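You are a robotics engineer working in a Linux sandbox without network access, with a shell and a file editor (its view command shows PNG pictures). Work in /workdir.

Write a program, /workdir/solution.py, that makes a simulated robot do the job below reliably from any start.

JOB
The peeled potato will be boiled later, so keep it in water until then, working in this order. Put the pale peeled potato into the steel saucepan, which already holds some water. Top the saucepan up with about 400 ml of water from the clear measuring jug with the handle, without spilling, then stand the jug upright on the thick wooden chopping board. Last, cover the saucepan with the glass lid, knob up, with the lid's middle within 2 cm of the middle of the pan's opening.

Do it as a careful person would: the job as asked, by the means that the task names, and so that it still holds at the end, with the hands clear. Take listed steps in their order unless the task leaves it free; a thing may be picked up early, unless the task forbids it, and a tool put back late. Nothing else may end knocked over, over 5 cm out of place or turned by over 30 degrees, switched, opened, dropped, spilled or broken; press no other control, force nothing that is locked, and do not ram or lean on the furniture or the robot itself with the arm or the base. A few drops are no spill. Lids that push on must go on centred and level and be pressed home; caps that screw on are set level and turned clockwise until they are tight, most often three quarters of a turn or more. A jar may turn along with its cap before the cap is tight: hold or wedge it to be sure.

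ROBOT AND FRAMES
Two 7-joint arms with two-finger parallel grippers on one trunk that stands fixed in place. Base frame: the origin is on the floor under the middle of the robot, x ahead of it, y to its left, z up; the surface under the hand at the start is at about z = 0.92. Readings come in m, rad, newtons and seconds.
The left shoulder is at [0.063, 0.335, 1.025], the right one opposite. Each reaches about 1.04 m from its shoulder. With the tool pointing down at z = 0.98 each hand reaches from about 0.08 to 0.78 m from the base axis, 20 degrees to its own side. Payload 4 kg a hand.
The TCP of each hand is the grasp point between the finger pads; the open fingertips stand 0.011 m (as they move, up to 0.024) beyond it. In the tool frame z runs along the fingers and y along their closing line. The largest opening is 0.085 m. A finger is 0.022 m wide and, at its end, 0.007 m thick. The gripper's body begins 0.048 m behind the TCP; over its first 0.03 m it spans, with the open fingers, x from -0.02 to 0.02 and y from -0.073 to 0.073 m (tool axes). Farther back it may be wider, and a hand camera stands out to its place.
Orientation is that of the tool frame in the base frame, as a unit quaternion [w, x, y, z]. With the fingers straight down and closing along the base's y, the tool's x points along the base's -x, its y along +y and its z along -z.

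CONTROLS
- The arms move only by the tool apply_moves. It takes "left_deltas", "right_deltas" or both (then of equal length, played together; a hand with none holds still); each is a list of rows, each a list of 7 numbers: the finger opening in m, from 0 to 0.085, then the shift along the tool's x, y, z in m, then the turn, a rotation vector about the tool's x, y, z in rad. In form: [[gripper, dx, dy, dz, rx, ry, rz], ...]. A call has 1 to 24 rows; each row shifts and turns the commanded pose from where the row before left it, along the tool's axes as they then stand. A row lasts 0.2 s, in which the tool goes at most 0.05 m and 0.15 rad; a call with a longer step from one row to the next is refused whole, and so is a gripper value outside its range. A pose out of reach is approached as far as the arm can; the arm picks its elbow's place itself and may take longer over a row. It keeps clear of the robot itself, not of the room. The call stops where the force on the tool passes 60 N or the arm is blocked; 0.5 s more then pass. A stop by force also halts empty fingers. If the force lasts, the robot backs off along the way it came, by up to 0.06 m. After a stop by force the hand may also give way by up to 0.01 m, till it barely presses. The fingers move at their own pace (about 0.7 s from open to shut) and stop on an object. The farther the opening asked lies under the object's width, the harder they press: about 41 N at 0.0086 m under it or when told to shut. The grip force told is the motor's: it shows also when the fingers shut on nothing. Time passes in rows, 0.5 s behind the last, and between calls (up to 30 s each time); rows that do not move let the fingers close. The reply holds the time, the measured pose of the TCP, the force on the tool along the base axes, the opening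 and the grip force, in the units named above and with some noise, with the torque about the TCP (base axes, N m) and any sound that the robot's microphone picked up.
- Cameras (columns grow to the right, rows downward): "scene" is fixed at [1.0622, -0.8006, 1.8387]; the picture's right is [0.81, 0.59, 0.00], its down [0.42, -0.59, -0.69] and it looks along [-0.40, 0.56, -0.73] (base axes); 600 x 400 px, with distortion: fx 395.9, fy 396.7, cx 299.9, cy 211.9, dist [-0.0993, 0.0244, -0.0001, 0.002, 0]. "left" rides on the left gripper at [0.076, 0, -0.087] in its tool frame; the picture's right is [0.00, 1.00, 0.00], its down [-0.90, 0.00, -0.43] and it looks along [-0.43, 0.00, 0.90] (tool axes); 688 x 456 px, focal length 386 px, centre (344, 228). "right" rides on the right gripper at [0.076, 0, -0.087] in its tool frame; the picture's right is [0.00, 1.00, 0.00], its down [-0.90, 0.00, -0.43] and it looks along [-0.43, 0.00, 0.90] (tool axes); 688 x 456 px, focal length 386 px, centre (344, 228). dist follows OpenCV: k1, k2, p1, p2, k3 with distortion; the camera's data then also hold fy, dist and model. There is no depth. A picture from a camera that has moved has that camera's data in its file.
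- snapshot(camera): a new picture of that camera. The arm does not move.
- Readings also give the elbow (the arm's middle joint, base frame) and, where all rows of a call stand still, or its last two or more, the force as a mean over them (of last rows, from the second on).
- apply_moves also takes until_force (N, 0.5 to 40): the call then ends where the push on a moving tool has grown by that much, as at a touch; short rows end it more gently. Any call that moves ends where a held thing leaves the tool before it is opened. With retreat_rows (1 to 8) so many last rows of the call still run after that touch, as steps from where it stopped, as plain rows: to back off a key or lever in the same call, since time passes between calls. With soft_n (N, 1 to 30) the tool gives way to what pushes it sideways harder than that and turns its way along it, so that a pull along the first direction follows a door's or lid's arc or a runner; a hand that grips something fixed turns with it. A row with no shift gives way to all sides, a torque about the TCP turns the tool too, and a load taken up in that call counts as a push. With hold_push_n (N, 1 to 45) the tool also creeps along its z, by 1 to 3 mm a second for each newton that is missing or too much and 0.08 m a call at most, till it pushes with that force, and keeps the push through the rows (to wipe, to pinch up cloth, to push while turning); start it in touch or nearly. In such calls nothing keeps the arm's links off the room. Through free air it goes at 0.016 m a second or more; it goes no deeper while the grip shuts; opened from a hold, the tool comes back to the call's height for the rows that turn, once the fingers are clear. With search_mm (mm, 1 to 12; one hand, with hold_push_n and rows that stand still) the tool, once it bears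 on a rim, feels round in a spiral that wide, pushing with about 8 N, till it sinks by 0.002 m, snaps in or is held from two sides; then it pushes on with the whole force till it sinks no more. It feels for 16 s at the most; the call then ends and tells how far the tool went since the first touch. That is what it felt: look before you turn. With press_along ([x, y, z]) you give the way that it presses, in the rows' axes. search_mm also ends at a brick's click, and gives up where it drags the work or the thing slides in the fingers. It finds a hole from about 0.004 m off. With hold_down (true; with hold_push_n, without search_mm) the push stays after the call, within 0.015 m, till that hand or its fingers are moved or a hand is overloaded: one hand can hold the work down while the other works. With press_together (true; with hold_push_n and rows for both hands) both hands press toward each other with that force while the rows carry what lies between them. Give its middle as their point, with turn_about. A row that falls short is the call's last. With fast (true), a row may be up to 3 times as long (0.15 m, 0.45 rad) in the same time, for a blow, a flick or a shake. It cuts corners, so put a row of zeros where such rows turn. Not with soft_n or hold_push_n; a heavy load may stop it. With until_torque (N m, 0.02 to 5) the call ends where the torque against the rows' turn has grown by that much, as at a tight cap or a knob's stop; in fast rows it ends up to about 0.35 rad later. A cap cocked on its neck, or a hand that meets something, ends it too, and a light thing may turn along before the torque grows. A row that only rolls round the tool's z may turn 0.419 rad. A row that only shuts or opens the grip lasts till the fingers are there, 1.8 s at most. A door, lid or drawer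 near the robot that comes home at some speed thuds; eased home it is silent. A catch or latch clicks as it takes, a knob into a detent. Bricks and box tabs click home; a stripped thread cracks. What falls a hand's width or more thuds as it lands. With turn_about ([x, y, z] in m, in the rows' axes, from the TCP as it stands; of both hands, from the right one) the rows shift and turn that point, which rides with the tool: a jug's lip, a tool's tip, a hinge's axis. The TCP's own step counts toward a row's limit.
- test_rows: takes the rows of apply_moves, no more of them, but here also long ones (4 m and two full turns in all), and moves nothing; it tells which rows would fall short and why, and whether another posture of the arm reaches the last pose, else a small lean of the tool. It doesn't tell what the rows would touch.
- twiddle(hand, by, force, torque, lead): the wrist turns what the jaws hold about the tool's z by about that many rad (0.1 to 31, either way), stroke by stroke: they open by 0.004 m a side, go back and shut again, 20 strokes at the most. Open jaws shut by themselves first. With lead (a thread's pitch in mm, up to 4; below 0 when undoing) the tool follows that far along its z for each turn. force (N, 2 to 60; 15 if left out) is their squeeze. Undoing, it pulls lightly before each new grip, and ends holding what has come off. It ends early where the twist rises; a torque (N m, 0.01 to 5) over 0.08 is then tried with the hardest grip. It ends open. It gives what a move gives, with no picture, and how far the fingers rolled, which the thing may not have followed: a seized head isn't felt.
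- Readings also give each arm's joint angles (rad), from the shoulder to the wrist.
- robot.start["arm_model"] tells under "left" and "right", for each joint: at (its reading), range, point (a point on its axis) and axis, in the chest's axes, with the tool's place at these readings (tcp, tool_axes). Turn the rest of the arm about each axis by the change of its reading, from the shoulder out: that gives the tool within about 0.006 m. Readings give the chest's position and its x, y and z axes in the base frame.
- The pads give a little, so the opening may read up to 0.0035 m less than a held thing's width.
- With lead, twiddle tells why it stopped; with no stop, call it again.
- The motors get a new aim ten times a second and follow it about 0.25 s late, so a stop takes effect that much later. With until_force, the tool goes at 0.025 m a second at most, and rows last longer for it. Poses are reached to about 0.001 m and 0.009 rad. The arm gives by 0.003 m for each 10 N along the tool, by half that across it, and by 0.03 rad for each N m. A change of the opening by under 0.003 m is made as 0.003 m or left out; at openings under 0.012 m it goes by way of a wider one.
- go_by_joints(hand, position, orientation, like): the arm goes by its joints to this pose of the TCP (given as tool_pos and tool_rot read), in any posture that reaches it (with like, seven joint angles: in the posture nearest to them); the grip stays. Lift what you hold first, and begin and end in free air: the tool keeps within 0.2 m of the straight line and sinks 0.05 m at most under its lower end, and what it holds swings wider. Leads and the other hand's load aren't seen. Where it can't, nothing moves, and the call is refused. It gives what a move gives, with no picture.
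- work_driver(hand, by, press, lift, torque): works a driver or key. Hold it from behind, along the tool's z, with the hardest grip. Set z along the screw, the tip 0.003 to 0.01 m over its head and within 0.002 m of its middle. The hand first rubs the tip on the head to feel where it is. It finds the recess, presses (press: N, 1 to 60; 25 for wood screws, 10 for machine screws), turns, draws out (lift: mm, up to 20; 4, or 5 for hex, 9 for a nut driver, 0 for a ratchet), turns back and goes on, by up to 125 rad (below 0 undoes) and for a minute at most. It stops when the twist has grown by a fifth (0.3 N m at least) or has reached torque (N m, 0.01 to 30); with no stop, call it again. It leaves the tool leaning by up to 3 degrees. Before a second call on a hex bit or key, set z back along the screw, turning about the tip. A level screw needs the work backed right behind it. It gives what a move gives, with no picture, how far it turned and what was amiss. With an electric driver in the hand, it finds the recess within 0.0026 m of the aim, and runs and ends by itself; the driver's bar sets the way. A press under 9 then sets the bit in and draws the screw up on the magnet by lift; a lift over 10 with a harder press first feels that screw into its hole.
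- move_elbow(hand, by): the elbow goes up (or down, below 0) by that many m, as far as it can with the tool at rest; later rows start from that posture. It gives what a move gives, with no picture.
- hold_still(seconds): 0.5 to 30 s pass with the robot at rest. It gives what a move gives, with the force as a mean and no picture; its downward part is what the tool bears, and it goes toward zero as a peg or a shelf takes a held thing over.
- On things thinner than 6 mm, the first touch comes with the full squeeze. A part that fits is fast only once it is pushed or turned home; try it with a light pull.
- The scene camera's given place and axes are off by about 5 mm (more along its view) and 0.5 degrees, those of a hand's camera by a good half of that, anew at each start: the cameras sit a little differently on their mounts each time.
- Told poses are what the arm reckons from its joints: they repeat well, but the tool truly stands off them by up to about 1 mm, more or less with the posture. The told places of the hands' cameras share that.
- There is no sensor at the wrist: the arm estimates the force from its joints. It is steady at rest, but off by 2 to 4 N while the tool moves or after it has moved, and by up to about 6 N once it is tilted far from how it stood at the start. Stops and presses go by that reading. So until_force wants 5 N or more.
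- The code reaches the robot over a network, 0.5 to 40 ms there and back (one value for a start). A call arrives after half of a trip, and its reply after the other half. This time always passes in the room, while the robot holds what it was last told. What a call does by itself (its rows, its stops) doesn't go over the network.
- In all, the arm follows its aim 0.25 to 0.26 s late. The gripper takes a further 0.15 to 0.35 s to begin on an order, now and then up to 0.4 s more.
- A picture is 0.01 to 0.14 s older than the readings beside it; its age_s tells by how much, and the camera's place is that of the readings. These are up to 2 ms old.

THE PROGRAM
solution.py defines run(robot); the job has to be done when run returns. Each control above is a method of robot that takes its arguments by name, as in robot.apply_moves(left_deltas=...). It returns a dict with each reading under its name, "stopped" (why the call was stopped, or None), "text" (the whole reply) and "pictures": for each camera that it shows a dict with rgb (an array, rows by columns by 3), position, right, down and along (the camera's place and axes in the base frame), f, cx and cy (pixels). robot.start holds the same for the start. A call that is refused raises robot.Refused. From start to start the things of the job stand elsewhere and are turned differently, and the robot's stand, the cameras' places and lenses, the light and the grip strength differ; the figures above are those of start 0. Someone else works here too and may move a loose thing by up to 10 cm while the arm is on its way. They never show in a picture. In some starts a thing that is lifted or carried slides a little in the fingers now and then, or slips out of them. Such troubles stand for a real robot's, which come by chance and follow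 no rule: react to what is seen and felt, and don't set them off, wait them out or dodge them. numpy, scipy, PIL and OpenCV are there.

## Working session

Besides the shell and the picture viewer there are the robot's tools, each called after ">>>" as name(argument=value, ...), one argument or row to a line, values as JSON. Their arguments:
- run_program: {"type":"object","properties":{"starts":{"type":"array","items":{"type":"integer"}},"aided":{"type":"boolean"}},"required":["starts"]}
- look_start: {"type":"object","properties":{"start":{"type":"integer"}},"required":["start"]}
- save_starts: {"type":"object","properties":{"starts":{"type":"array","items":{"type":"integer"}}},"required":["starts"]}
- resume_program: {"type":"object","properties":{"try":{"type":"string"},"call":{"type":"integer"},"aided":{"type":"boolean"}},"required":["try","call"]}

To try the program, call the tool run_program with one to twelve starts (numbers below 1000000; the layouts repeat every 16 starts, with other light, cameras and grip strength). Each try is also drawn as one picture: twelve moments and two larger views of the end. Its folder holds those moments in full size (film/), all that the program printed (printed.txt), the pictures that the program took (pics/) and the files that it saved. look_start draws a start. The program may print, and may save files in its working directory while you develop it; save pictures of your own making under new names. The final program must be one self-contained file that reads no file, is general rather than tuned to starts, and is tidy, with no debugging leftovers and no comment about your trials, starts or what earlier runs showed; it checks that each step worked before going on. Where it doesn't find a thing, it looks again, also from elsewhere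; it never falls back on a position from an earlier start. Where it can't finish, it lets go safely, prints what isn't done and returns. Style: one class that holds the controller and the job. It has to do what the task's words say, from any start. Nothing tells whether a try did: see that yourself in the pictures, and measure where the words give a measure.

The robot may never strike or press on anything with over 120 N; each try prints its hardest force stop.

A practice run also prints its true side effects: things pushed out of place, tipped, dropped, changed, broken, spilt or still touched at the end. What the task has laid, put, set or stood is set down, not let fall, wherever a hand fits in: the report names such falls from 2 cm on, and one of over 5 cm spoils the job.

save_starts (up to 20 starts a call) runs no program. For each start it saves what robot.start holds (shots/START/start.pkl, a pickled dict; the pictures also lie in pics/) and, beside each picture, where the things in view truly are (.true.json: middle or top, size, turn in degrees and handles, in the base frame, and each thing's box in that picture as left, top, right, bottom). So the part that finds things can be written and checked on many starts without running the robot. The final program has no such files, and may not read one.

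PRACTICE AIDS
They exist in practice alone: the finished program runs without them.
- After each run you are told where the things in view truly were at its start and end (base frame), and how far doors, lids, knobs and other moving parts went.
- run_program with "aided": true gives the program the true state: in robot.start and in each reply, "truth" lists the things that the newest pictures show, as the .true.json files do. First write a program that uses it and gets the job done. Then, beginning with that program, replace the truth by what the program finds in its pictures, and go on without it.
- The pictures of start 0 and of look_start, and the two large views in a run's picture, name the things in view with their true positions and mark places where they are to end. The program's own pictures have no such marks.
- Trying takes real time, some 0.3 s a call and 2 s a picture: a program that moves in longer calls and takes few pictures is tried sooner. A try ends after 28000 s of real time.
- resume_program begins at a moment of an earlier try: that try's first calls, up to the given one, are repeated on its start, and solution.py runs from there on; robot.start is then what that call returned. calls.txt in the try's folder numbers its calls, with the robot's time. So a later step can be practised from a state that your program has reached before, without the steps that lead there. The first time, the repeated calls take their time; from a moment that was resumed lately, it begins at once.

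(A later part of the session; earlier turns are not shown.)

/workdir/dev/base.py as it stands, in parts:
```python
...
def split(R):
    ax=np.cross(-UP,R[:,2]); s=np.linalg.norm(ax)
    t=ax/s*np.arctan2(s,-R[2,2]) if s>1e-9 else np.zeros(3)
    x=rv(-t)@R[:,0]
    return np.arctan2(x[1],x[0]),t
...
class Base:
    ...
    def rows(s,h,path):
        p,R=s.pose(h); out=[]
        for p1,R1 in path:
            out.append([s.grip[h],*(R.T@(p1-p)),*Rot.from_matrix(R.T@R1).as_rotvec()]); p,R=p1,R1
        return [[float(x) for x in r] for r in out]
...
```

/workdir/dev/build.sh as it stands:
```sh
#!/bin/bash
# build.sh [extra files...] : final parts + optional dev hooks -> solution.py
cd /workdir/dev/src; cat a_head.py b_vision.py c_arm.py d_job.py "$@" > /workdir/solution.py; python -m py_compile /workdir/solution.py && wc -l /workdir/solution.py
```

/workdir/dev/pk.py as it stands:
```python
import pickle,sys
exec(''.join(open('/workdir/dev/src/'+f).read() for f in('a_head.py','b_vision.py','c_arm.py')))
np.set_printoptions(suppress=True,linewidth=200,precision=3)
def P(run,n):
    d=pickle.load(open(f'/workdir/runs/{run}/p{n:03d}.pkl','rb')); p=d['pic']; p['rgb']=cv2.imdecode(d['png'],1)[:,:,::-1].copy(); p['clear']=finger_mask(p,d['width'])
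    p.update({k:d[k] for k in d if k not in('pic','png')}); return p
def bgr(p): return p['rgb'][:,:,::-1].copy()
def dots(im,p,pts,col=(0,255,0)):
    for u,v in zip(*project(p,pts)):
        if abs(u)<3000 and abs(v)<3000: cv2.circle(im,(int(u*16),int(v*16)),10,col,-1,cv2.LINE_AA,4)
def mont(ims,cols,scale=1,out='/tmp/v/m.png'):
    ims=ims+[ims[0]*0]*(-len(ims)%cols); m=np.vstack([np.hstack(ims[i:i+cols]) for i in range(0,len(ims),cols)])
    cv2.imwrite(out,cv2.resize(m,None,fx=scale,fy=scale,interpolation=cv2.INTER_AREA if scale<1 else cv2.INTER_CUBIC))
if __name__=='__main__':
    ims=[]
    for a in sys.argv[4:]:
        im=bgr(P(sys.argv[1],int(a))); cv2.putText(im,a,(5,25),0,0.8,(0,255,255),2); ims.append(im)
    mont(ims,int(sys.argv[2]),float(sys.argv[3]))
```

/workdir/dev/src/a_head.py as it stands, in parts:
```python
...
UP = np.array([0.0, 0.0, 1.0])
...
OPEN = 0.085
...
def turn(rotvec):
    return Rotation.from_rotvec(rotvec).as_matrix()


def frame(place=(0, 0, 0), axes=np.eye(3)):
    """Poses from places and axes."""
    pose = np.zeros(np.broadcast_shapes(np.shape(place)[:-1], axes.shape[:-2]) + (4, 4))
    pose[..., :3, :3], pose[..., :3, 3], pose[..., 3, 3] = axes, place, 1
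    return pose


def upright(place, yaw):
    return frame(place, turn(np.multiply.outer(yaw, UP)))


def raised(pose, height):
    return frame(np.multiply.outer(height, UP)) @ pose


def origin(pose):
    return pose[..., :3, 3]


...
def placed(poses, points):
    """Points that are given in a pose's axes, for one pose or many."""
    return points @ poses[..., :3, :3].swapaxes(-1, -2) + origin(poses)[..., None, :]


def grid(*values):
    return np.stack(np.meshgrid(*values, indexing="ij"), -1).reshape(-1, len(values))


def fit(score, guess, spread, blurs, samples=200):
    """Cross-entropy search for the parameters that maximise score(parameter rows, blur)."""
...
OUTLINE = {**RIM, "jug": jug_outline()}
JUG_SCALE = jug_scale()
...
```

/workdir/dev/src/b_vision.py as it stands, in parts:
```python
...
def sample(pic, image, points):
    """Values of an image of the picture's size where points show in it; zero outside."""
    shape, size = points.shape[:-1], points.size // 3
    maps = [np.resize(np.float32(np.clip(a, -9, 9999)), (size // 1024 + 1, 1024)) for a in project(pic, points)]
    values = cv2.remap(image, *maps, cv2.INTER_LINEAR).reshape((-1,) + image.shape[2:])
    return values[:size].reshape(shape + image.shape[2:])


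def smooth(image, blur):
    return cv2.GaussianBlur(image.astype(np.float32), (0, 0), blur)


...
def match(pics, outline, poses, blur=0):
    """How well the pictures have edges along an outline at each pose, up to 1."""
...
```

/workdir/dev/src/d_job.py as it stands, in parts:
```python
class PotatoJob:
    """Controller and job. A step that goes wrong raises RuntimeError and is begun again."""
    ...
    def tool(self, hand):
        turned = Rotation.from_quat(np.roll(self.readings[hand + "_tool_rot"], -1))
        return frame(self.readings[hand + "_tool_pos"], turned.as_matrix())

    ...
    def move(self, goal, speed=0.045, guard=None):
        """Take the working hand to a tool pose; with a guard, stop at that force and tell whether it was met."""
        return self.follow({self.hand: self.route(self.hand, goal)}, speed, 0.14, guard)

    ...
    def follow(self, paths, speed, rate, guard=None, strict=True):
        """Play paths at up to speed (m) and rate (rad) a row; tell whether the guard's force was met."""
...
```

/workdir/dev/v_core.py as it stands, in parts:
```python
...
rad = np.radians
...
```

View /tmp/v/m.png

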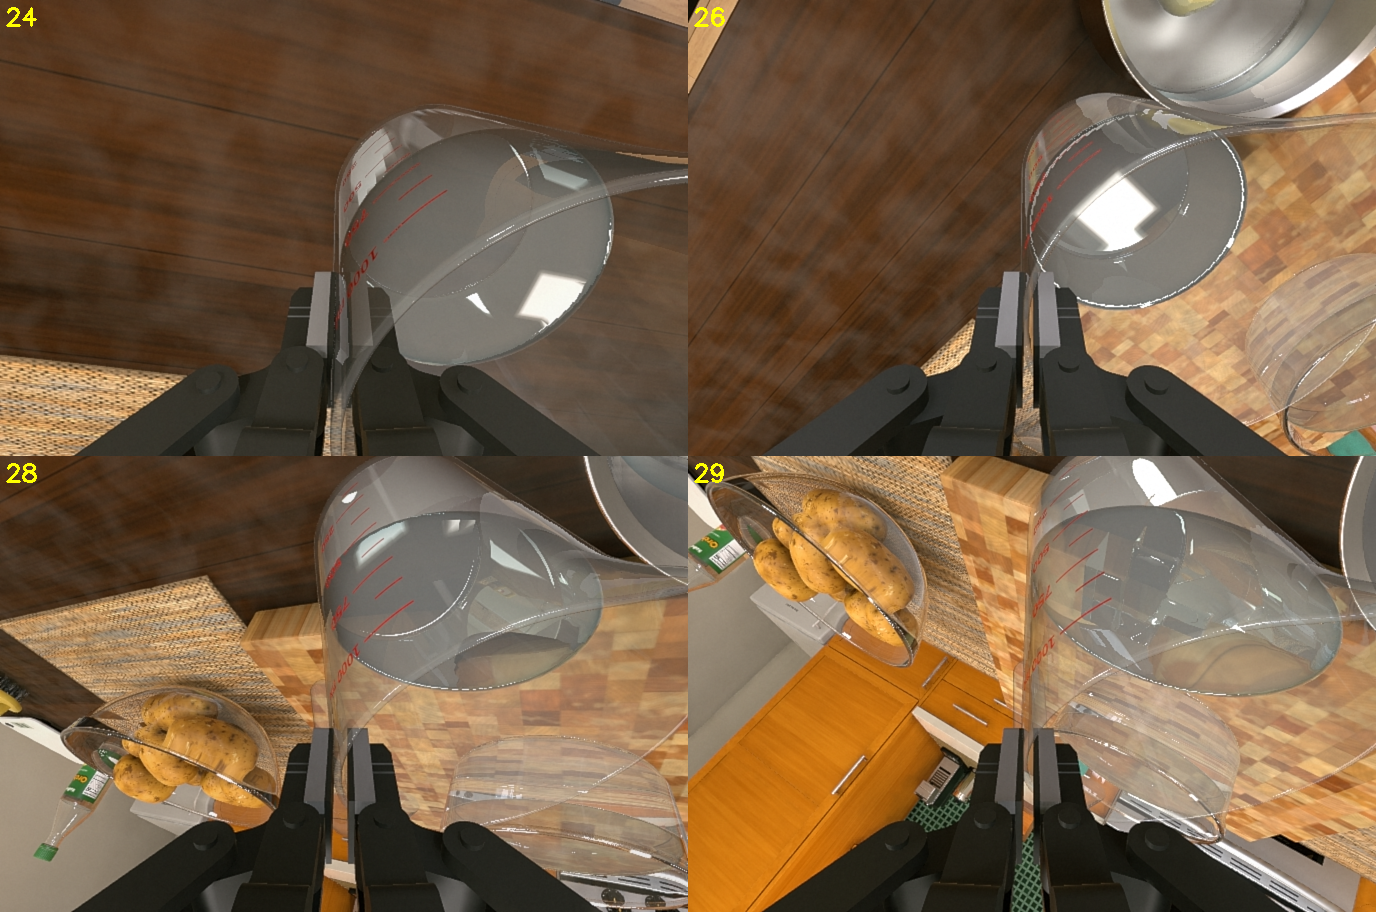

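```bash
cd /workdir/dev/src; cat > x1.py <<'E'

def run(robot):
    J=PotatoJob.__new__(PotatoJob); J.robot=robot; J.readings=dict(robot.start); J.opening={'left':OPEN,'right':0.0}; J.hand='right'; J.load=None; J.doubt=0
    def rep(tag):
        d=robot.snapshot(camera='right'); J.readings.update(d)
        t=[t for t in d['truth'] if t['name']=='measuring jug'][0]
        print(tag,d['clock'],'drop %.1f'%(1000*(0.114-(d['right_tool_pos'][2]-t['centre'][2]+0.0725))),t['tilt'],'w',d['right_gripper_width'],d['right_grasp_force'],'z',d['right_tool_pos'][2])
    rep('start')
    for i in range(3):
        robot.hold_still(seconds=4); rep('still')
    T=J.tool('right')
    for i in range(4):
        J.move(raised(T,0.025*(i+1)),0.012); rep('up')
    T=J.tool('right')
    for i in range(4):
        J.move(frame([0.02*(i+1),0.06*(i+1),0])@T,0.025); rep('side')
    for i in range(6):
        T=J.tool('right'); J.follow({'right':np.array([T@upright([0,0,0],a) for a in np.linspace(0,-0.6,10)])},0.025,0.1); rep('twist')
E
../build.sh x1.py
```

```text
975 /workdir/solution.py
```

>>> resume_program(
  try="010_start0",
  call=60,
  aided=true,
)

```text
start 0: the program crashed; ended at 106 s after 1 calls; force stops 0; side effects: measuring jug is still touched; picture: runs/011_start0/film.png
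truly, at the start (base frame, m): peeled potato middle [0.74, 0.019, 0.982], turned -71.0 degrees; saucepan middle [0.437, -0.02, 0.969], turned 180.0 degrees; measuring jug middle [0.429, -0.452, 0.992], turned -21.0 degrees; chopping board middle [0.859, -0.128, 0.94], turned -90.0 degrees; saucepan lid middle [0.405, 0.335, 0.949], turned 148.0 degrees
truly, at the end (base frame, m): peeled potato middle [0.513, -0.004, 0.948], turned -88.0 degrees; saucepan middle [0.437, -0.02, 0.969], turned 180.0 degrees; measuring jug middle [0.43, -0.455, 1.017], turned -22.0 degrees; chopping board middle [0.859, -0.128, 0.94], turned -90.0 degrees; saucepan lid middle [0.405, 0.335, 0.949], turned 148.0 degrees; potato middle [0.761, -0.539, 0.954], turned -85.0 degrees; potato middle [0.775, -0.466, 0.992], turned -134.0 degrees; potato middle [0.797, -0.556, 1.003], turned 2.0 degrees; large glass bowl middle [0.808, -0.534, 0.979], turned -90.0 degrees; potato middle [0.802, -0.606, 0.976], turned 8.0 degrees; potato middle [0.83, -0.532, 0.954], turned -99.0 degrees; potato middle [0.828, -0.623, 1.022], turned 5.0 degrees; potato middle [0.848, -0.455, 1.008], turned 5.0 degrees; woven placemat middle [0.841, -0.564, 0.921], its own corners [[0.601, -0.369, 0.921], [0.601, -0.759, 0.921], [1.081, -0.759, 0.921], [1.081, -0.369, 0.921]], 100% lying open; potato middle [0.875, -0.507, 0.997], turned -147.0 degrees
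truly, parts that move: cloth drawer slides from 0 (shut) to 350 (open) mm: 0 at the start, 0 to 0 on the way, 0 at the end; food box drawer slides from 0 (shut) to 350 (open) mm: 0 at the start, 0 to 0 on the way, 0 at the end
Traceback (most recent call last):
  File "solution.py", line 965, in run
    rep('start')
    ~~~^^^^^^^^^
  File "solution.py", line 964, in rep
    print(tag,d['clock'],'drop %.1f'%(1000*(0.114-(d['right_tool_pos'][2]-t['centre'][2]+0.0725))),t['tilt'],'w',d['right_gripper_width'],d['right_grasp_force'],'z',d['right_tool_pos'][2])
              ~^^^^^^^^^
KeyError: 'clock'
```

```bash
cd /workdir/dev/src; python - <<'E'
s=open('x1.py').read()
s=s.replace("d=robot.snapshot(camera='right'); J.readings.update(d)","J.readings.update(robot.snapshot(camera='right')); d=J.readings").replace("    rep('start')\n","    J.readings.update(robot.hold_still(seconds=0.5)); rep('start')\n").replace("robot.hold_still(seconds=4)","J.readings.update(robot.hold_still(seconds=4))")
open('x1.py','w').write(s)
E
../build.sh x1.py
```

```text
975 /workdir/solution.py
```

>>> resume_program(
  try="010_start0",
  call=60,
  aided=true,
)

```text
start 0: the program crashed; ended at 123 s after 11 calls; force stops 0; side effects: none; picture: runs/012_start0/film.png
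truly, at the start (base frame, m): peeled potato middle [0.74, 0.019, 0.982], turned -71.0 degrees; saucepan middle [0.437, -0.02, 0.969], turned 180.0 degrees; measuring jug middle [0.429, -0.452, 0.992], turned -21.0 degrees; chopping board middle [0.859, -0.128, 0.94], turned -90.0 degrees; saucepan lid middle [0.405, 0.335, 0.949], turned 148.0 degrees
truly, at the end (base frame, m): peeled potato middle [0.513, -0.004, 0.948], turned -88.0 degrees; saucepan middle [0.437, -0.02, 0.969], turned 180.0 degrees; measuring jug middle [0.433, -0.449, 0.992], turned -26.0 degrees; chopping board middle [0.859, -0.128, 0.94], turned -90.0 degrees; saucepan lid middle [0.405, 0.335, 0.949], turned 148.0 degrees; potato middle [0.775, -0.466, 0.992], turned -134.0 degrees; potato middle [0.761, -0.539, 0.954], turned -85.0 degrees; potato middle [0.797, -0.556, 1.003], turned 2.0 degrees; large glass bowl middle [0.808, -0.534, 0.979], turned -90.0 degrees; potato middle [0.802, -0.606, 0.976], turned 8.0 degrees; potato middle [0.828, -0.623, 1.022], turned 5.0 degrees; potato middle [0.83, -0.532, 0.954], turned -99.0 degrees; potato middle [0.848, -0.455, 1.008], turned 5.0 degrees
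start 106.8 drop -0.2 1 w 0.0036 37.3 z 1.0587
still 111.4 drop -0.2 1 w 0.0036 36.9 z 1.0587
still 116.0 drop -0.2 1 w 0.0036 36.9 z 1.0587
still 120.5 drop -0.2 1 w 0.0036 37.7 z 1.0587
up 122.3 drop -54.1 0 w 0.0022 6.1 z 1.0886
Traceback (most recent call last):
  File "solution.py", line 970, in run
    J.move(raised(T,0.025*(i+1)),0.012); rep('up')
    ~~~~~~^^^^^^^^^^^^^^^^^^^^^^^^^^^^^
  File "solution.py", line 919, in move
    return self.follow({self.hand: self.route(self.hand, goal)}, speed, 0.14, guard)
           ~~~~~~~~~~~^^^^^^^^^^^^^^^^^^^^^^^^^^^^^^^^^^^^^^^^^^^^^^^^^^^^^^^^^^^^^^
  File "solution.py", line 943, in follow
    raise RuntimeError(stopped)
RuntimeError: stopped in row 4 (right hand): the held thing left the tool; the commanded pose is now the measured one
```

```bash
cd /workdir; cat > /tmp/v/t6.py <<'E'
exec(open('/workdir/dev/pk.py').read().split("if __name__")[0])
def strokes_of(pic):
    red, green, blue = np.moveaxis(smooth(pic["rgb"], 0.8), 2, 0)
    excess = (red - green - 1.2 * np.abs(green - blue)) / (red + 30)
    return np.clip(cv2.morphologyEx(excess, cv2.MORPH_TOPHAT, np.ones((9, 9))) / 0.25, 0, 1) * (excess > 0.03)
ims=[]
for n in (24,26,28,29):
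    pic=P('010_start0',n); tool=pic['tool']; grip=pic['grasp']; st=strokes_of(pic)
    distance = norm(placed(tool @ grip, JUG_SCALE) - origin(pic["pose"]), axis=-1)
    def grips(rows):
        slide, spin, roll, shift = rows.T
        slip = frame(np.outer(slide, UP) + np.outer(shift, [1, 0, 0]), turn(np.outer(roll, [0, 1, 0])))
        return slip @ grip @ upright([0, 0, 0], spin)
    def score(rows, blur):
        points = placed(tool @ grips(rows), JUG_SCALE)
        weights = (distance / norm(points - origin(pic["pose"]), axis=-1)) ** 1.5
        return (sample(pic, smooth(st, blur + 0.5), points) * weights).mean(1)
    out=[]
    for sl in np.arange(-0.015,0.06,0.005):
        S=grid(sl,rad(np.arange(-20,21,2.5)),rad(np.arange(-24,25,3.0)),[-0.004,0,0.004]); s0=S[np.argmax(score(S,2))]
        f=fit(score,s0,[0.0005,.03,.03,.001],(2,1,1,0,0)); G=grips(f[None])
        out.append((score(f[None],0)[0],match([pic],OUTLINE['jug'][:,:90],tool@G,1.5)[0],f,G[0]))
    print(n); [print('  %.2f rim %.2f'%o[:2],o[2]*[1000,57.3,57.3,1000]) for o in out]
    im=bgr(pic); b=max(out,key=lambda o:o[0]+o[1]); dots(im,pic,placed(tool@b[3],JUG_SCALE)); dots(im,pic,placed(tool@b[3],OUTLINE['jug'][0]),(255,0,0)); ims+= [im,cv2.cvtColor(np.uint8(st*255),cv2.COLOR_GRAY2BGR)]
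mont(ims,4,0.7)
E
python /tmp/v/t6.py
```

```text
24
  0.54 rim 0.01 [-16.189   1.708   2.02   -4.322]
  0.32 rim 0.03 [-12.127   2.487 -18.606   1.783]
  0.45 rim 0.07 [-4.108  3.95   0.749  3.762]
  0.57 rim 0.07 [ -2.514   2.186 -26.074   6.766]
  0.55 rim 0.07 [  2.911   1.957 -25.481   3.564]
  0.54 rim 0.09 [  9.129   1.948 -25.173   0.122]
  0.53 rim 0.10 [ 12.942   2.065 -25.121  -1.781]
  0.52 rim 0.09 [ 17.001   2.221 -25.143  -3.726]
  0.18 rim 0.10 [ 25.301   2.679 -13.043  -4.604]
  0.21 rim 0.11 [29.871  4.005  3.936  0.688]
  0.24 rim 0.08 [ 33.598   3.82  -21.984   3.795]
  0.24 rim 0.06 [ 38.274   3.947 -22.142   1.931]
  0.23 rim 0.06 [ 43.82    3.745 -21.977  -0.59 ]
  0.23 rim 0.04 [ 47.462   3.775 -22.092  -1.99 ]
  0.22 rim 0.03 [ 54.04    3.978 -21.883  -4.909]
26
  0.42 rim 0.02 [-16.345   3.713  -0.673   3.339]
  0.41 rim 0.03 [-11.084   3.668   0.082   0.701]
  0.39 rim 0.00 [-6.44   3.685  0.629 -1.531]
  0.37 rim 0.00 [-1.739  3.258  1.498 -4.091]
  0.59 rim 0.00 [  3.601   4.238 -24.278  10.644]
  0.57 rim 0.03 [  9.771   3.695 -23.676   7.269]
  0.56 rim 0.06 [ 13.773   3.889 -23.589   5.333]
  0.54 rim 0.07 [ 18.058   3.035 -22.889   2.757]
  0.53 rim 0.08 [ 23.872   3.911 -23.37    0.419]
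  0.52 rim 0.09 [ 28.677   3.642 -22.984  -1.958]
  0.50 rim 0.05 [ 32.761   3.854 -22.97   -3.866]
  0.44 rim 0.10 [ 37.641  10.882 -24.256  -5.229]
  0.36 rim 0.02 [ 42.734   5.876 -20.074   5.601]
  0.34 rim 0.06 [ 48.455   5.661 -20.006   3.317]
  0.34 rim 0.05 [ 50.781   5.906 -20.241   2.604]
28
  0.41 rim 0.00 [-13.802   7.326  21.535  -2.439]
  0.42 rim 0.00 [-8.265  7.228 23.211 -4.849]
  0.42 rim 0.01 [-5.008  7.016 23.823 -6.114]
  0.41 rim 0.02 [-1.001  7.74  24.709 -7.728]
  0.44 rim -0.01 [  5.055  -1.994 -21.323  10.689]
  0.43 rim 0.01 [  9.68   -2.113 -21.636   8.997]
  0.45 rim 0.00 [ 14.718  -6.884 -20.456   5.895]
  0.42 rim 0.01 [ 19.585  -1.742 -21.158   4.604]
  0.42 rim 0.02 [ 23.728  -1.48  -21.048   2.824]
  0.42 rim 0.00 [ 27.698  -1.586 -20.82    0.92 ]
  0.41 rim 0.03 [ 33.626  -1.649 -20.597  -1.652]
  0.41 rim 0.03 [ 38.032  -1.395 -20.403  -3.549]
  0.40 rim -0.03 [ 43.395  -1.149 -20.388  -5.732]
  0.39 rim -0.03 [ 49.219  -1.228 -20.651  -7.914]
  0.33 rim 0.00 [ 52.542   2.471 -22.243  -7.803]
29
  0.37 rim 0.00 [-14.715   2.188  18.638  -2.35 ]
  0.39 rim 0.00 [-8.553  1.975 20.121 -4.899]
  0.39 rim 0.01 [-5.389  1.667 20.637 -6.033]
  0.39 rim 0.00 [-0.586  1.729 21.72  -7.944]
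  0.34 rim -0.02 [  5.382  -3.304 -18.92    7.372]
  0.34 rim 0.01 [  9.871  -3.514 -18.961   5.682]
  0.46 rim 0.01 [15.927  2.315 22.235  4.703]
  0.46 rim 0.04 [19.794  1.854 23.082  3.56 ]
  0.32 rim 0.06 [ 24.843   0.416 -22.742   4.77 ]
  0.33 rim 0.04 [ 29.714  -5.538 -19.338  -1.523]
  0.33 rim 0.01 [ 35.099  -7.168 -19.394  -3.5  ]
  0.33 rim 0.00 [ 38.572  -2.919 -19.381  -5.03 ]
  0.32 rim -0.04 [ 43.385  -3.458 -19.462  -6.799]
  0.32 rim -0.03 [ 49.484  -3.15  -19.57   -9.074]
  0.27 rim 0.03 [ 53.864   0.903 -22.706  -8.07 ]
```

View /tmp/v/m.png

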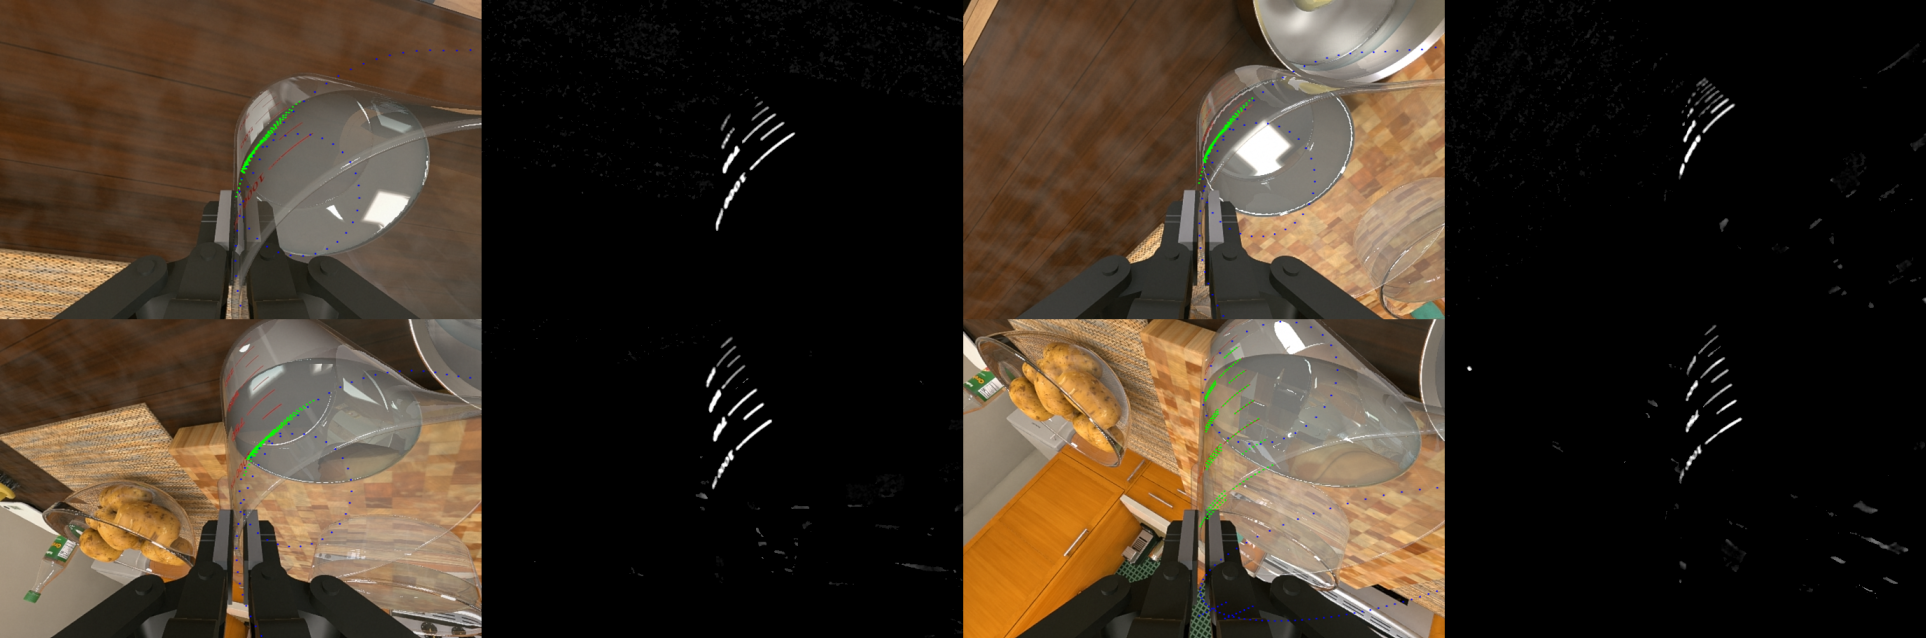

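```bash
cd /workdir/dev/src; wc -l *; cat a_head.py b_vision.py
```

```text
  188 a_head.py
  217 b_vision.py
   89 c_arm.py
  463 d_job.py
   63 e_dev.py
   18 x1.py
 1038 total
"""Keep a peeled potato in water: potato into the saucepan, 400 ml from the jug, jug onto
the board, lid onto the pan.

Poses are 4 x 4 matrices in the base frame. A thing's pose has its origin under its middle,
z up and x along its handle. Things are found by fitting their outlines to the pictures of
the hand cameras. Lengths are in m, angles in rad and volumes in ml.
"""
from contextlib import suppress

import cv2
import numpy as np
from numpy import radians as rad
from numpy.linalg import inv, norm
from scipy.spatial.transform import Rotation, Slerp

TABLE = 0.92
AMOUNT = 400.0
ATTEMPTS = 6
UP = np.array([0.0, 0.0, 1.0])
SIDE = {"left": 1, "right": -1}
OTHER = {"left": "right", "right": "left"}
OPEN = 0.085

BOARD = np.array([0.2145, 0.22, 0.04])       # half length, half width, thickness
POTATO = np.array([0.054, 0.027, 0.0235])    # half axes
PAN_FLOOR, PAN_SEAT = 0.005, 0.086           # heights at which the potato and the lid rest
JUG_LIP = np.array([-0.069, 0.0, 0.145])
WATER_AT_LEVEL = ([0.0095, 0.042, 0.0712, 0.098, 0.124, 0.145], [0, 250, 500, 750, 1000, 1210])
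TILT_FOR_WATER = ([0, 40, 90, 155, 255, 355, 465, 575, 1000], rad([82, 75, 70, 65, 60, 55, 50, 45, 20]))

# Least score with which a thing counts as seen.
SEEN = {"board": 0.6, "bowl": 0.42, "saucepan": 0.5, "jug": 0.38, "lid": 0.42, "potato": 0.55}

# Heights of the looks on the way down to a grasp, openings before and after it, and widths when held.
HOVERS = {"potato": (0.12, 0.055), "jug": (0.12, 0.075), "lid": (0.11, 0.035)}
OPENINGS = {"potato": (OPEN, 0.07), "jug": (0.035, 0.035), "lid": (OPEN, 0.07)}
WIDTHS = {"potato": (0.03, 0.066), "jug": (0.0015, 0.012), "lid": (0.02, 0.05)}

# The room that things take, as rounded boxes: middle x, half length, half width, radius, height.
BULK = {"board": [(0, BOARD[0], BOARD[1], 0, BOARD[2])],
        "bowl": [(0, 0, 0, 0.098, 0.126)],
        "saucepan": [(0, 0, 0, 0.089, 0.097), (0.17, 0.075, 0, 0.012, 0.105)],
        "jug": [(0.015, 0.02, 0, 0.068, 0.145)],
        "lid": [(0, 0, 0, 0.09, 0.058)],
        "potato": [(0, 0.027, 0, 0.027, 0.055)]}

# Camera places from which the table is searched: x, y to either side, lean outward in degrees.
VANTAGES = [(0.55, 0.18, 13), (0.46, 0.27, -10), (0.55, 0.36, 22), (0.44, 0.50, -10), (0.38, 0.17, -8)]


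# Geometry

def unit(v):
    return v / norm(v, axis=-1, keepdims=True)


def wrap(angle):
    return (angle + np.pi) % (2 * np.pi) - np.pi


def heading(angle):
    """Level unit vectors at azimuths."""
    return np.stack([np.cos(angle), np.sin(angle), np.zeros_like(angle, float)], -1)


def azimuth(v):
    return np.arctan2(v[..., 1], v[..., 0])


def turn(rotvec):
    return Rotation.from_rotvec(rotvec).as_matrix()


def frame(place=(0, 0, 0), axes=np.eye(3)):
    """Poses from places and axes."""
    pose = np.zeros(np.broadcast_shapes(np.shape(place)[:-1], axes.shape[:-2]) + (4, 4))
    pose[..., :3, :3], pose[..., :3, 3], pose[..., 3, 3] = axes, place, 1
    return pose


def upright(place, yaw):
    return frame(place, turn(np.multiply.outer(yaw, UP)))


def raised(pose, height):
    return frame(np.multiply.outer(height, UP)) @ pose


def origin(pose):
    return pose[..., :3, 3]


def yaw_of(pose):
    """The turn about the vertical that is left of a pose once its lean is taken out."""
    return np.arctan2(pose[1, 0] - pose[0, 1], pose[0, 0] + pose[1, 1])


def tilt_of(pose):
    return np.arccos(np.clip(pose[2, 2], -1, 1))


def apart(pose, other):
    """Level distance between two poses."""
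    return norm(origin(pose)[..., :2] - origin(other)[..., :2], axis=-1)


def placed(poses, points):
    """Points that are given in a pose's axes, for one pose or many."""
    return points @ poses[..., :3, :3].swapaxes(-1, -2) + origin(poses)[..., None, :]


def grid(*values):
    return np.stack(np.meshgrid(*values, indexing="ij"), -1).reshape(-1, len(values))


def fit(score, guess, spread, blurs, samples=200):
    """Cross-entropy search for the parameters that maximise score(parameter rows, blur)."""
    random = np.random.default_rng(0)
    mean, spread = np.array(guess, float), np.array(spread, float)
    root = np.diag(spread)
    for blur in blurs:
        rows = mean + random.standard_normal((samples, len(mean))) @ root.T
        rows[0] = mean
        best = rows[np.argsort(-score(rows, blur))[:samples // 16]]
        steps = best - mean
        mean = best.mean(0)
        cover = np.cov(best.T) + 0.3 * steps.T @ steps / len(best)
        root = np.linalg.cholesky(cover + np.diag((0.02 * spread) ** 2))
    return mean


# Outlines: arrays of points and of their tangents

def ring(radius, height, count=60):
    angles = np.arange(count) * 2 * np.pi / count
    return np.array([radius * heading(angles) + height * UP, heading(angles + np.pi / 2)])


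def line(start, end, count):
    points = np.linspace(start, end, 2 * count + 1)[1::2]
    return np.array([points, np.tile(unit(np.subtract(end, start)), (count, 1))])


def join(*outlines):
    return np.concatenate(outlines, 1)


def jug_outline():
    """The rim with its spout, the top of the handle and the foot."""
    angles = rad(np.arange(-180, 180, 4))
    spout = np.cos(np.clip(angles / rad(33), -1, 1) * np.pi / 2) ** 2
    radii = 0.0595 + 0.0111 * spout * (1 - 0.35 * np.clip(np.abs(angles) / rad(15), 0, 1) ** 2)
    rim = radii[:, None] * heading(angles + np.pi) + 0.1445 * UP
    handle = [line([0.064, y, 0.135], [0.095, y, 0.135], 8) for y in (-0.01, 0.01)]
    return join([rim, unit(np.roll(rim, -1, 0) - np.roll(rim, 1, 0))], *handle, ring(0.049, 0.006, 30))


def jug_scale():
    """Points on the red lines and figures that are printed on the jug's wall."""
    strokes = [(-76.5, -69, 0.124)]
    for long, short in (0.124, 0.1113), (0.098, 0.0848), (0.0712, 0.0568), (0.042, 0.0258):
        strokes += [(-110.3, -94, long), (-110.3, -101, short)]
        strokes += [(-91, -78, long + step) for step in (-0.002, 0, 0.002)]
    return np.vstack([(0.051 + 0.072 * z) * heading(rad(np.arange(first, last, 1.5))) + z * UP
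                      for first, last, z in strokes])


def board_outline(count):
    corners = BOARD * [[-1, -1, 1], [-1, 1, 1], [1, 1, 1], [1, -1, 1]]
    return join(*(line(start, end, count) for start, end in zip(corners, np.roll(corners, -1, 0))))


RIM = {"saucepan": ring(0.08925, 0.0915),
       "lid": join(ring(0.08925, 0.0115, 30), ring(0.07825, 0.012, 30), ring(0.019, 0.058, 30)),
       "jug": ring(0.0595, 0.1445),
       "bowl": ring(0.095, 0.125)}
OUTLINE = {**RIM, "jug": jug_outline()}
JUG_SCALE = jug_scale()

# Points of the open hand and of the things it carries that have to stay clear of the room.
HAND_HULL = np.vstack([grid([0], [-0.05, 0.05], [0.011]), grid([-0.02, 0.02], [-0.073, 0, 0.073], [-0.048]),
                       grid([0.1], [-0.03, 0.03], [-0.07])])
HULL = {"potato": grid([-0.05, 0.05], [-0.025, 0.025], [0]),
        "lid": ring(0.09, 0, 24)[0],
        "jug": np.vstack([ring(0.05 + 0.07 * z, z, 16)[0] for z in np.linspace(0, 0.14, 15)]
                         + [JUG_LIP, [0.085, 0, 0.03], [0.103, 0, 0.08], [0.103, 0, 0.13]])}


# Pictures

CAMERA = frame([0.076, 0, -0.087], turn([0, -rad(25.5), 0]) @ turn(rad(90) * UP))    # in the tool's axes


def project(pic, points):
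    """Pixel columns and rows of points; those behind the camera land far outside."""
    x, y, depth = np.moveaxis((points - origin(pic["pose"])) @ pic["pose"][:3, :3], -1, 0)
    scale = pic["f"] / np.maximum(depth, 1e-3)
    return pic["cx"] - 0.5 + scale * x, pic["cy"] - 0.5 + scale * y


def backproject(pic, pixels, height):
    """Where the rays of pixels meet a level plane."""
    slopes = (pixels + 0.5 - [pic["cx"], pic["cy"]]) / pic["f"]
    rays = np.column_stack([slopes, np.ones(len(slopes))]) @ pic["pose"][:3, :3].T
    eye = origin(pic["pose"])
    return eye + rays * (height - eye[2]) / np.minimum(rays[:, 2:], -1e-3)


def sample(pic, image, points):
    """Values of an image of the picture's size where points show in it; zero outside."""
    shape, size = points.shape[:-1], points.size // 3
    maps = [np.resize(np.float32(np.clip(a, -9, 9999)), (size // 1024 + 1, 1024)) for a in project(pic, points)]
    values = cv2.remap(image, *maps, cv2.INTER_LINEAR).reshape((-1,) + image.shape[2:])
    return values[:size].reshape(shape + image.shape[2:])


def smooth(image, blur):
    return cv2.GaussianBlur(image.astype(np.float32), (0, 0), blur)


def finger_mask(pic, opening):
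    """1 where a hand camera sees past its own fingers, else 0."""
    mask = np.ones(pic["rgb"].shape[:2], np.uint8)
    gap = max(1450 * opening - 8, 0)
    tip = np.interp(opening, [0.0, 0.05, OPEN], [258, 262, 284])
    finger = np.array([[0, tip], [60, tip], [115, tip + 55], [170, tip + 85], [310, 460], [15, 460], [0, tip + 60]])
    for side in (-1, 1):
        cv2.fillPoly(mask, [np.int32((finger + [gap, 0]) * [side, 1] + [pic["cx"], 0])], 0)
    return mask.astype(np.float32)


def mount_error(pic, tool):
    """How far a hand camera sits off its nominal place, from where it sees the open finger pads."""
    inner, outer, rear, tip = 0.04385, 0.0491, -0.0267, 0.0073
    sides = [([inner, rear], [inner, tip], [1, 0]), ([outer, rear], [outer, tip - 0.008], [-1, 0]),
             ([inner, rear], [outer, rear], [0, 1]), ([inner, tip], [outer, tip], [0, -1])]
    mirror = np.array([[1, -1, 1], [1, 1, 1]])[:, None, None]
    points = mirror * [line([0.011, *start], [0.011, *end], 10)[0] for start, end, _ in sides]
    inward = mirror * [[[0, *way]] for _, _, way in sides]

    def score(shifts, blur):
        image = np.log(smooth(pic["rgb"].mean(2), 0.7 + blur) + 10)
        within, beside = (sample(pic, image, placed(tool, points + step * inward - shifts[:, None, None, None]))
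                          for step in (0.00025 * (1 + blur), -0.00025 * (1 + blur)))
        contrast = (within - beside).mean(-1)
        return (contrast[..., :2] + 0.5 * np.minimum(np.abs(contrast[..., 2:]), 0.2)).sum((1, 2))

    return fit(score, np.zeros(3), [0.003] * 3, (5, 4, 3, 2, 1, 1, 0, 0, 0), 400)


def edge_field(pic, blur):
    """Per pixel: the edge's direction as a double-angle vector up to 1 long, and the visibility."""
    fields = pic.setdefault("edges", {})
    if not fields:
        image = smooth(pic["rgb"], 0.8)
        gx, gy = cv2.Sobel(image, -1, 1, 0), cv2.Sobel(image, -1, 0, 1)
        tensor = smooth(np.stack([gx * gx - gy * gy, 2 * gx * gy, gx * gx + gy * gy], -1).sum(2), 1.0)
        energy = tensor[..., 2]
        scale = cv2.dilate(energy, np.ones((5, 5))) + 2.0 * np.percentile(energy, 25) + 100.0
        fields[0] = np.dstack([tensor[..., :2] / scale[..., None], np.ones_like(scale)]) * pic["clear"][..., None]
    if blur not in fields:
        fields[blur] = smooth(fields[0], blur)
    return fields[blur]


def match(pics, outline, poses, blur=0):
    """How well the pictures have edges along an outline at each pose, up to 1."""
    points, ahead = placed(poses, outline[0]), placed(poses, outline[0] + 1e-4 * outline[1])
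    support = seen = 0
    for pic in pics:
        du, dv = np.subtract(project(pic, ahead), project(pic, points))
        cos, sin, clear = np.moveaxis(sample(pic, edge_field(pic, blur), points), -1, 0)
        support += ((cos * (dv * dv - du * du) - sin * 2 * du * dv) / (du * du + dv * dv + 1e-12)).sum(-1)
        seen += clear.sum(-1)
    return support / np.maximum(seen, 0.6 * outline.shape[1])


def refine(pic, kind, pose):
    """(score, pose) of a round thing that stands within a few mm of a pose."""
    def poses(rows):
        return pose @ upright(rows * [1, 1, 0], rows[..., 2] * (kind == "jug"))

    best = poses(fit(lambda rows, blur: match([pic], OUTLINE[kind], poses(rows), blur),
                     np.zeros(3), [0.002, 0.002, 0.05], (3, 1.5, 1.5, 0, 0, 0)))
    return match([pic], OUTLINE[kind], best), best


def round_things(pic, kind, places, count=4):
    """(score, pose) of the best fits of a round thing among the places where it could stand."""
    places = places[sample(pic, np.ones_like(pic["clear"]), places + RIM[kind][0].mean(0)) > 0]
    scores = match([pic], RIM[kind], frame(places), 1.5) if len(places) else []
    found = []
    while len(found) < count and len(places):
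        place = places[np.argmax(scores)]
        poses = upright(place, rad(np.arange(0, 360 if kind == "jug" else 1, 3)))
        found.append(refine(pic, kind, poses[np.argmax(match([pic], OUTLINE[kind], poses, 1.5))]))
        others = norm(places - place, axis=1) > 0.025
        places, scores = places[others], scores[others]
    return found


def potatoes(pic, floor):
    """(score, pose) of the pale yellow ovals that could be the potato lying at a height."""
    red, green, blue = np.moveaxis(smooth(pic["rgb"], 1.5), 2, 0)
    hue = (green - blue) / np.maximum(red - blue + 8, 1) * np.clip((red - blue - 10) / 15, 0, 1)
    hue[blue > 225] = 1
    found = []
    for level in np.arange(0.56, 0.86, 0.02):
        mask = cv2.morphologyEx(np.uint8((hue > level) * pic["clear"]), cv2.MORPH_OPEN, np.ones((7, 7)))
        for contour in cv2.findContours(mask, cv2.RETR_EXTERNAL, cv2.CHAIN_APPROX_SIMPLE)[0]:
            area, hull = cv2.contourArea(contour), cv2.convexHull(contour)
            if area < 400:
                continue
            m = cv2.moments(np.float32(backproject(pic, hull[:, 0], floor + POTATO[2])[:, :2]))
            place = np.array([m["m10"] / m["m00"], m["m01"] / m["m00"], floor])
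            ray = place + POTATO[2] * UP - origin(pic["pose"])
            stretch = POTATO[2] * ray[:2] / ray[2]
            spread = 4 * np.array([[m["mu20"], m["mu11"]], [m["mu11"], m["mu02"]]]) / m["m00"]
            squares, axes = np.linalg.eigh(spread - np.outer(stretch, stretch))
            misfit = np.abs(np.sqrt(np.maximum(squares[::-1], 0)) / POTATO[:2] - 1).sum()
            found.append((1 - misfit - 2 * (1 - area / cv2.contourArea(hull)), upright(place, azimuth(axes[:, 1]))))
    return found


def boards(pics, places):
    """(score, pose) of the best fits of the board: a warm-coloured square with a sharp outline."""
    coarse, fine = board_outline(8), board_outline(25)
    images = []
    for pic in pics:
        excess = smooth(pic["rgb"][..., 0], 4) - smooth(pic["rgb"][..., 2], 4)
        warm = np.clip(excess / max(np.percentile(excess, 80), 1), 0, 1)
        images.append(np.dstack([warm * pic["clear"], pic["clear"]]))

    def warmth(poses, size):
        points = placed(poses, coarse[0] * [size, size, 1])
        total = sum(sample(pic, image, points).sum(1) for pic, image in zip(pics, images))
        return total[:, 0] / np.maximum(total[:, 1], 0.4 * coarse.shape[1])

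    def poses_of(rows):
        return upright(rows * [1, 1, 0] + TABLE * UP, rows[..., 2])

    def score(rows, blur):
        poses = poses_of(rows)
        contrast = (warmth(poses, 0.5) + warmth(poses, 0.9)) / 2 - warmth(poses, 1.12)
        return contrast + match(pics, fine if blur < 4 else coarse, poses, blur)

    starts = np.vstack([places * [1, 1, 0] + yaw * UP for yaw in rad(np.arange(-45, 45, 7.5))])
    fits = np.array([fit(score, start, [0.012, 0.012, 0.06], (4, 4, 3, 3, 1.5, 1.5, 0, 0))
                     for start in starts[np.argsort(-score(starts, 6))[:20:4]]])
    return list(zip(score(fits, 0), poses_of(fits)))


def with_handle(pic, pan):
    """The saucepan's pose, turned to where a bright bar leaves its rim."""
    poses = upright(origin(pan), rad(np.arange(0, 360, 2)))
    image = np.dstack([np.log(smooth(pic["rgb"][..., 2], 1.5) + 20), pic["clear"]])
    values = np.array([sample(pic, image, placed(poses, np.linspace([0.10, y, 0.084], [0.17, y, 0.093], 12)))
                       for y in (0, -0.017, 0.017)])
    contrast = np.clip(values[0, ..., 0] - values[1:, ..., 0].max(0), -0.3, 0.6) * values[..., 1].min(0)
    return poses[np.argmax(contrast.mean(1))]


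def jug_in_hand(pic, tool, grip):
    """(score, pose in the tool's axes) of the pinched jug, from its red scale.

    From the way it was gripped it may have slid, spun about its own axis and rolled on the pads.
    """
    red, green, blue = np.moveaxis(smooth(pic["rgb"], 0.8), 2, 0)
    excess = (red - green - 1.2 * np.abs(green - blue)) / (red + 30)
    strokes = np.clip(cv2.morphologyEx(excess, cv2.MORPH_TOPHAT, np.ones((9, 9))) / 0.25, 0, 1) * (excess > 0.03)
    distance = norm(placed(tool @ grip, JUG_SCALE) - origin(pic["pose"]), axis=-1)

    def grips(rows):
        slide, spin, roll, shift = rows.T
        slip = frame(np.outer(slide, UP) + np.outer(shift, [1, 0, 0]), turn(np.outer(roll, [0, 1, 0])))
        return slip @ grip @ upright([0, 0, 0], spin)

    def score(rows, blur):
        points = placed(tool @ grips(rows), JUG_SCALE)
        weights = (distance / norm(points - origin(pic["pose"]), axis=-1)) ** 1.5
        return (sample(pic, smooth(strokes, blur + 0.5), points) * weights).mean(1)

    starts = grid(np.arange(-0.003, 0.045, 0.003), rad(np.arange(-20, 21, 2.5)), rad(np.arange(-9, 19, 3.0)), 0.0)
    fits = np.array([fit(score, start, [0.002, 0.03, 0.03, 0.0005], (2, 1, 1, 0, 0))
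                     for start in starts[np.argsort(-score(starts, 3))[:24:4]]])
    return max(zip(score(fits, 0), grips(fits)), key=lambda item: item[0])


def lid_in_hand(pic, tool, grip):
    """(score, pose in the tool's axes) of the lid, whose knob may have slid and rolled on the pads."""
    def grips(rows):
        return frame(rows[..., :3], turn(rows[..., 3:] @ np.eye(2, 3))) @ grip

    best = grips(fit(lambda rows, blur: match([pic], OUTLINE["lid"], tool @ grips(rows), blur), np.zeros(5),
                     [0.004, 0.001, 0.004, 0.04, 0.06], (8, 6, 4, 3, 3, 1.5, 1.5, 0, 0, 0), 600))
    return match([pic], OUTLINE["lid"], tool @ best), best


def water_in(pic, jug):
    """What a standing jug holds, from its highest clear water line."""
    levels = np.arange(0.012, 0.135, 0.0005)
    scores = np.array([match([pic], ring(0.0478 + 0.069 * level, level), jug) for level in levels])
    return np.interp(levels[np.argmax(scores * (1 + 12 * levels))], *WATER_AT_LEVEL)
```

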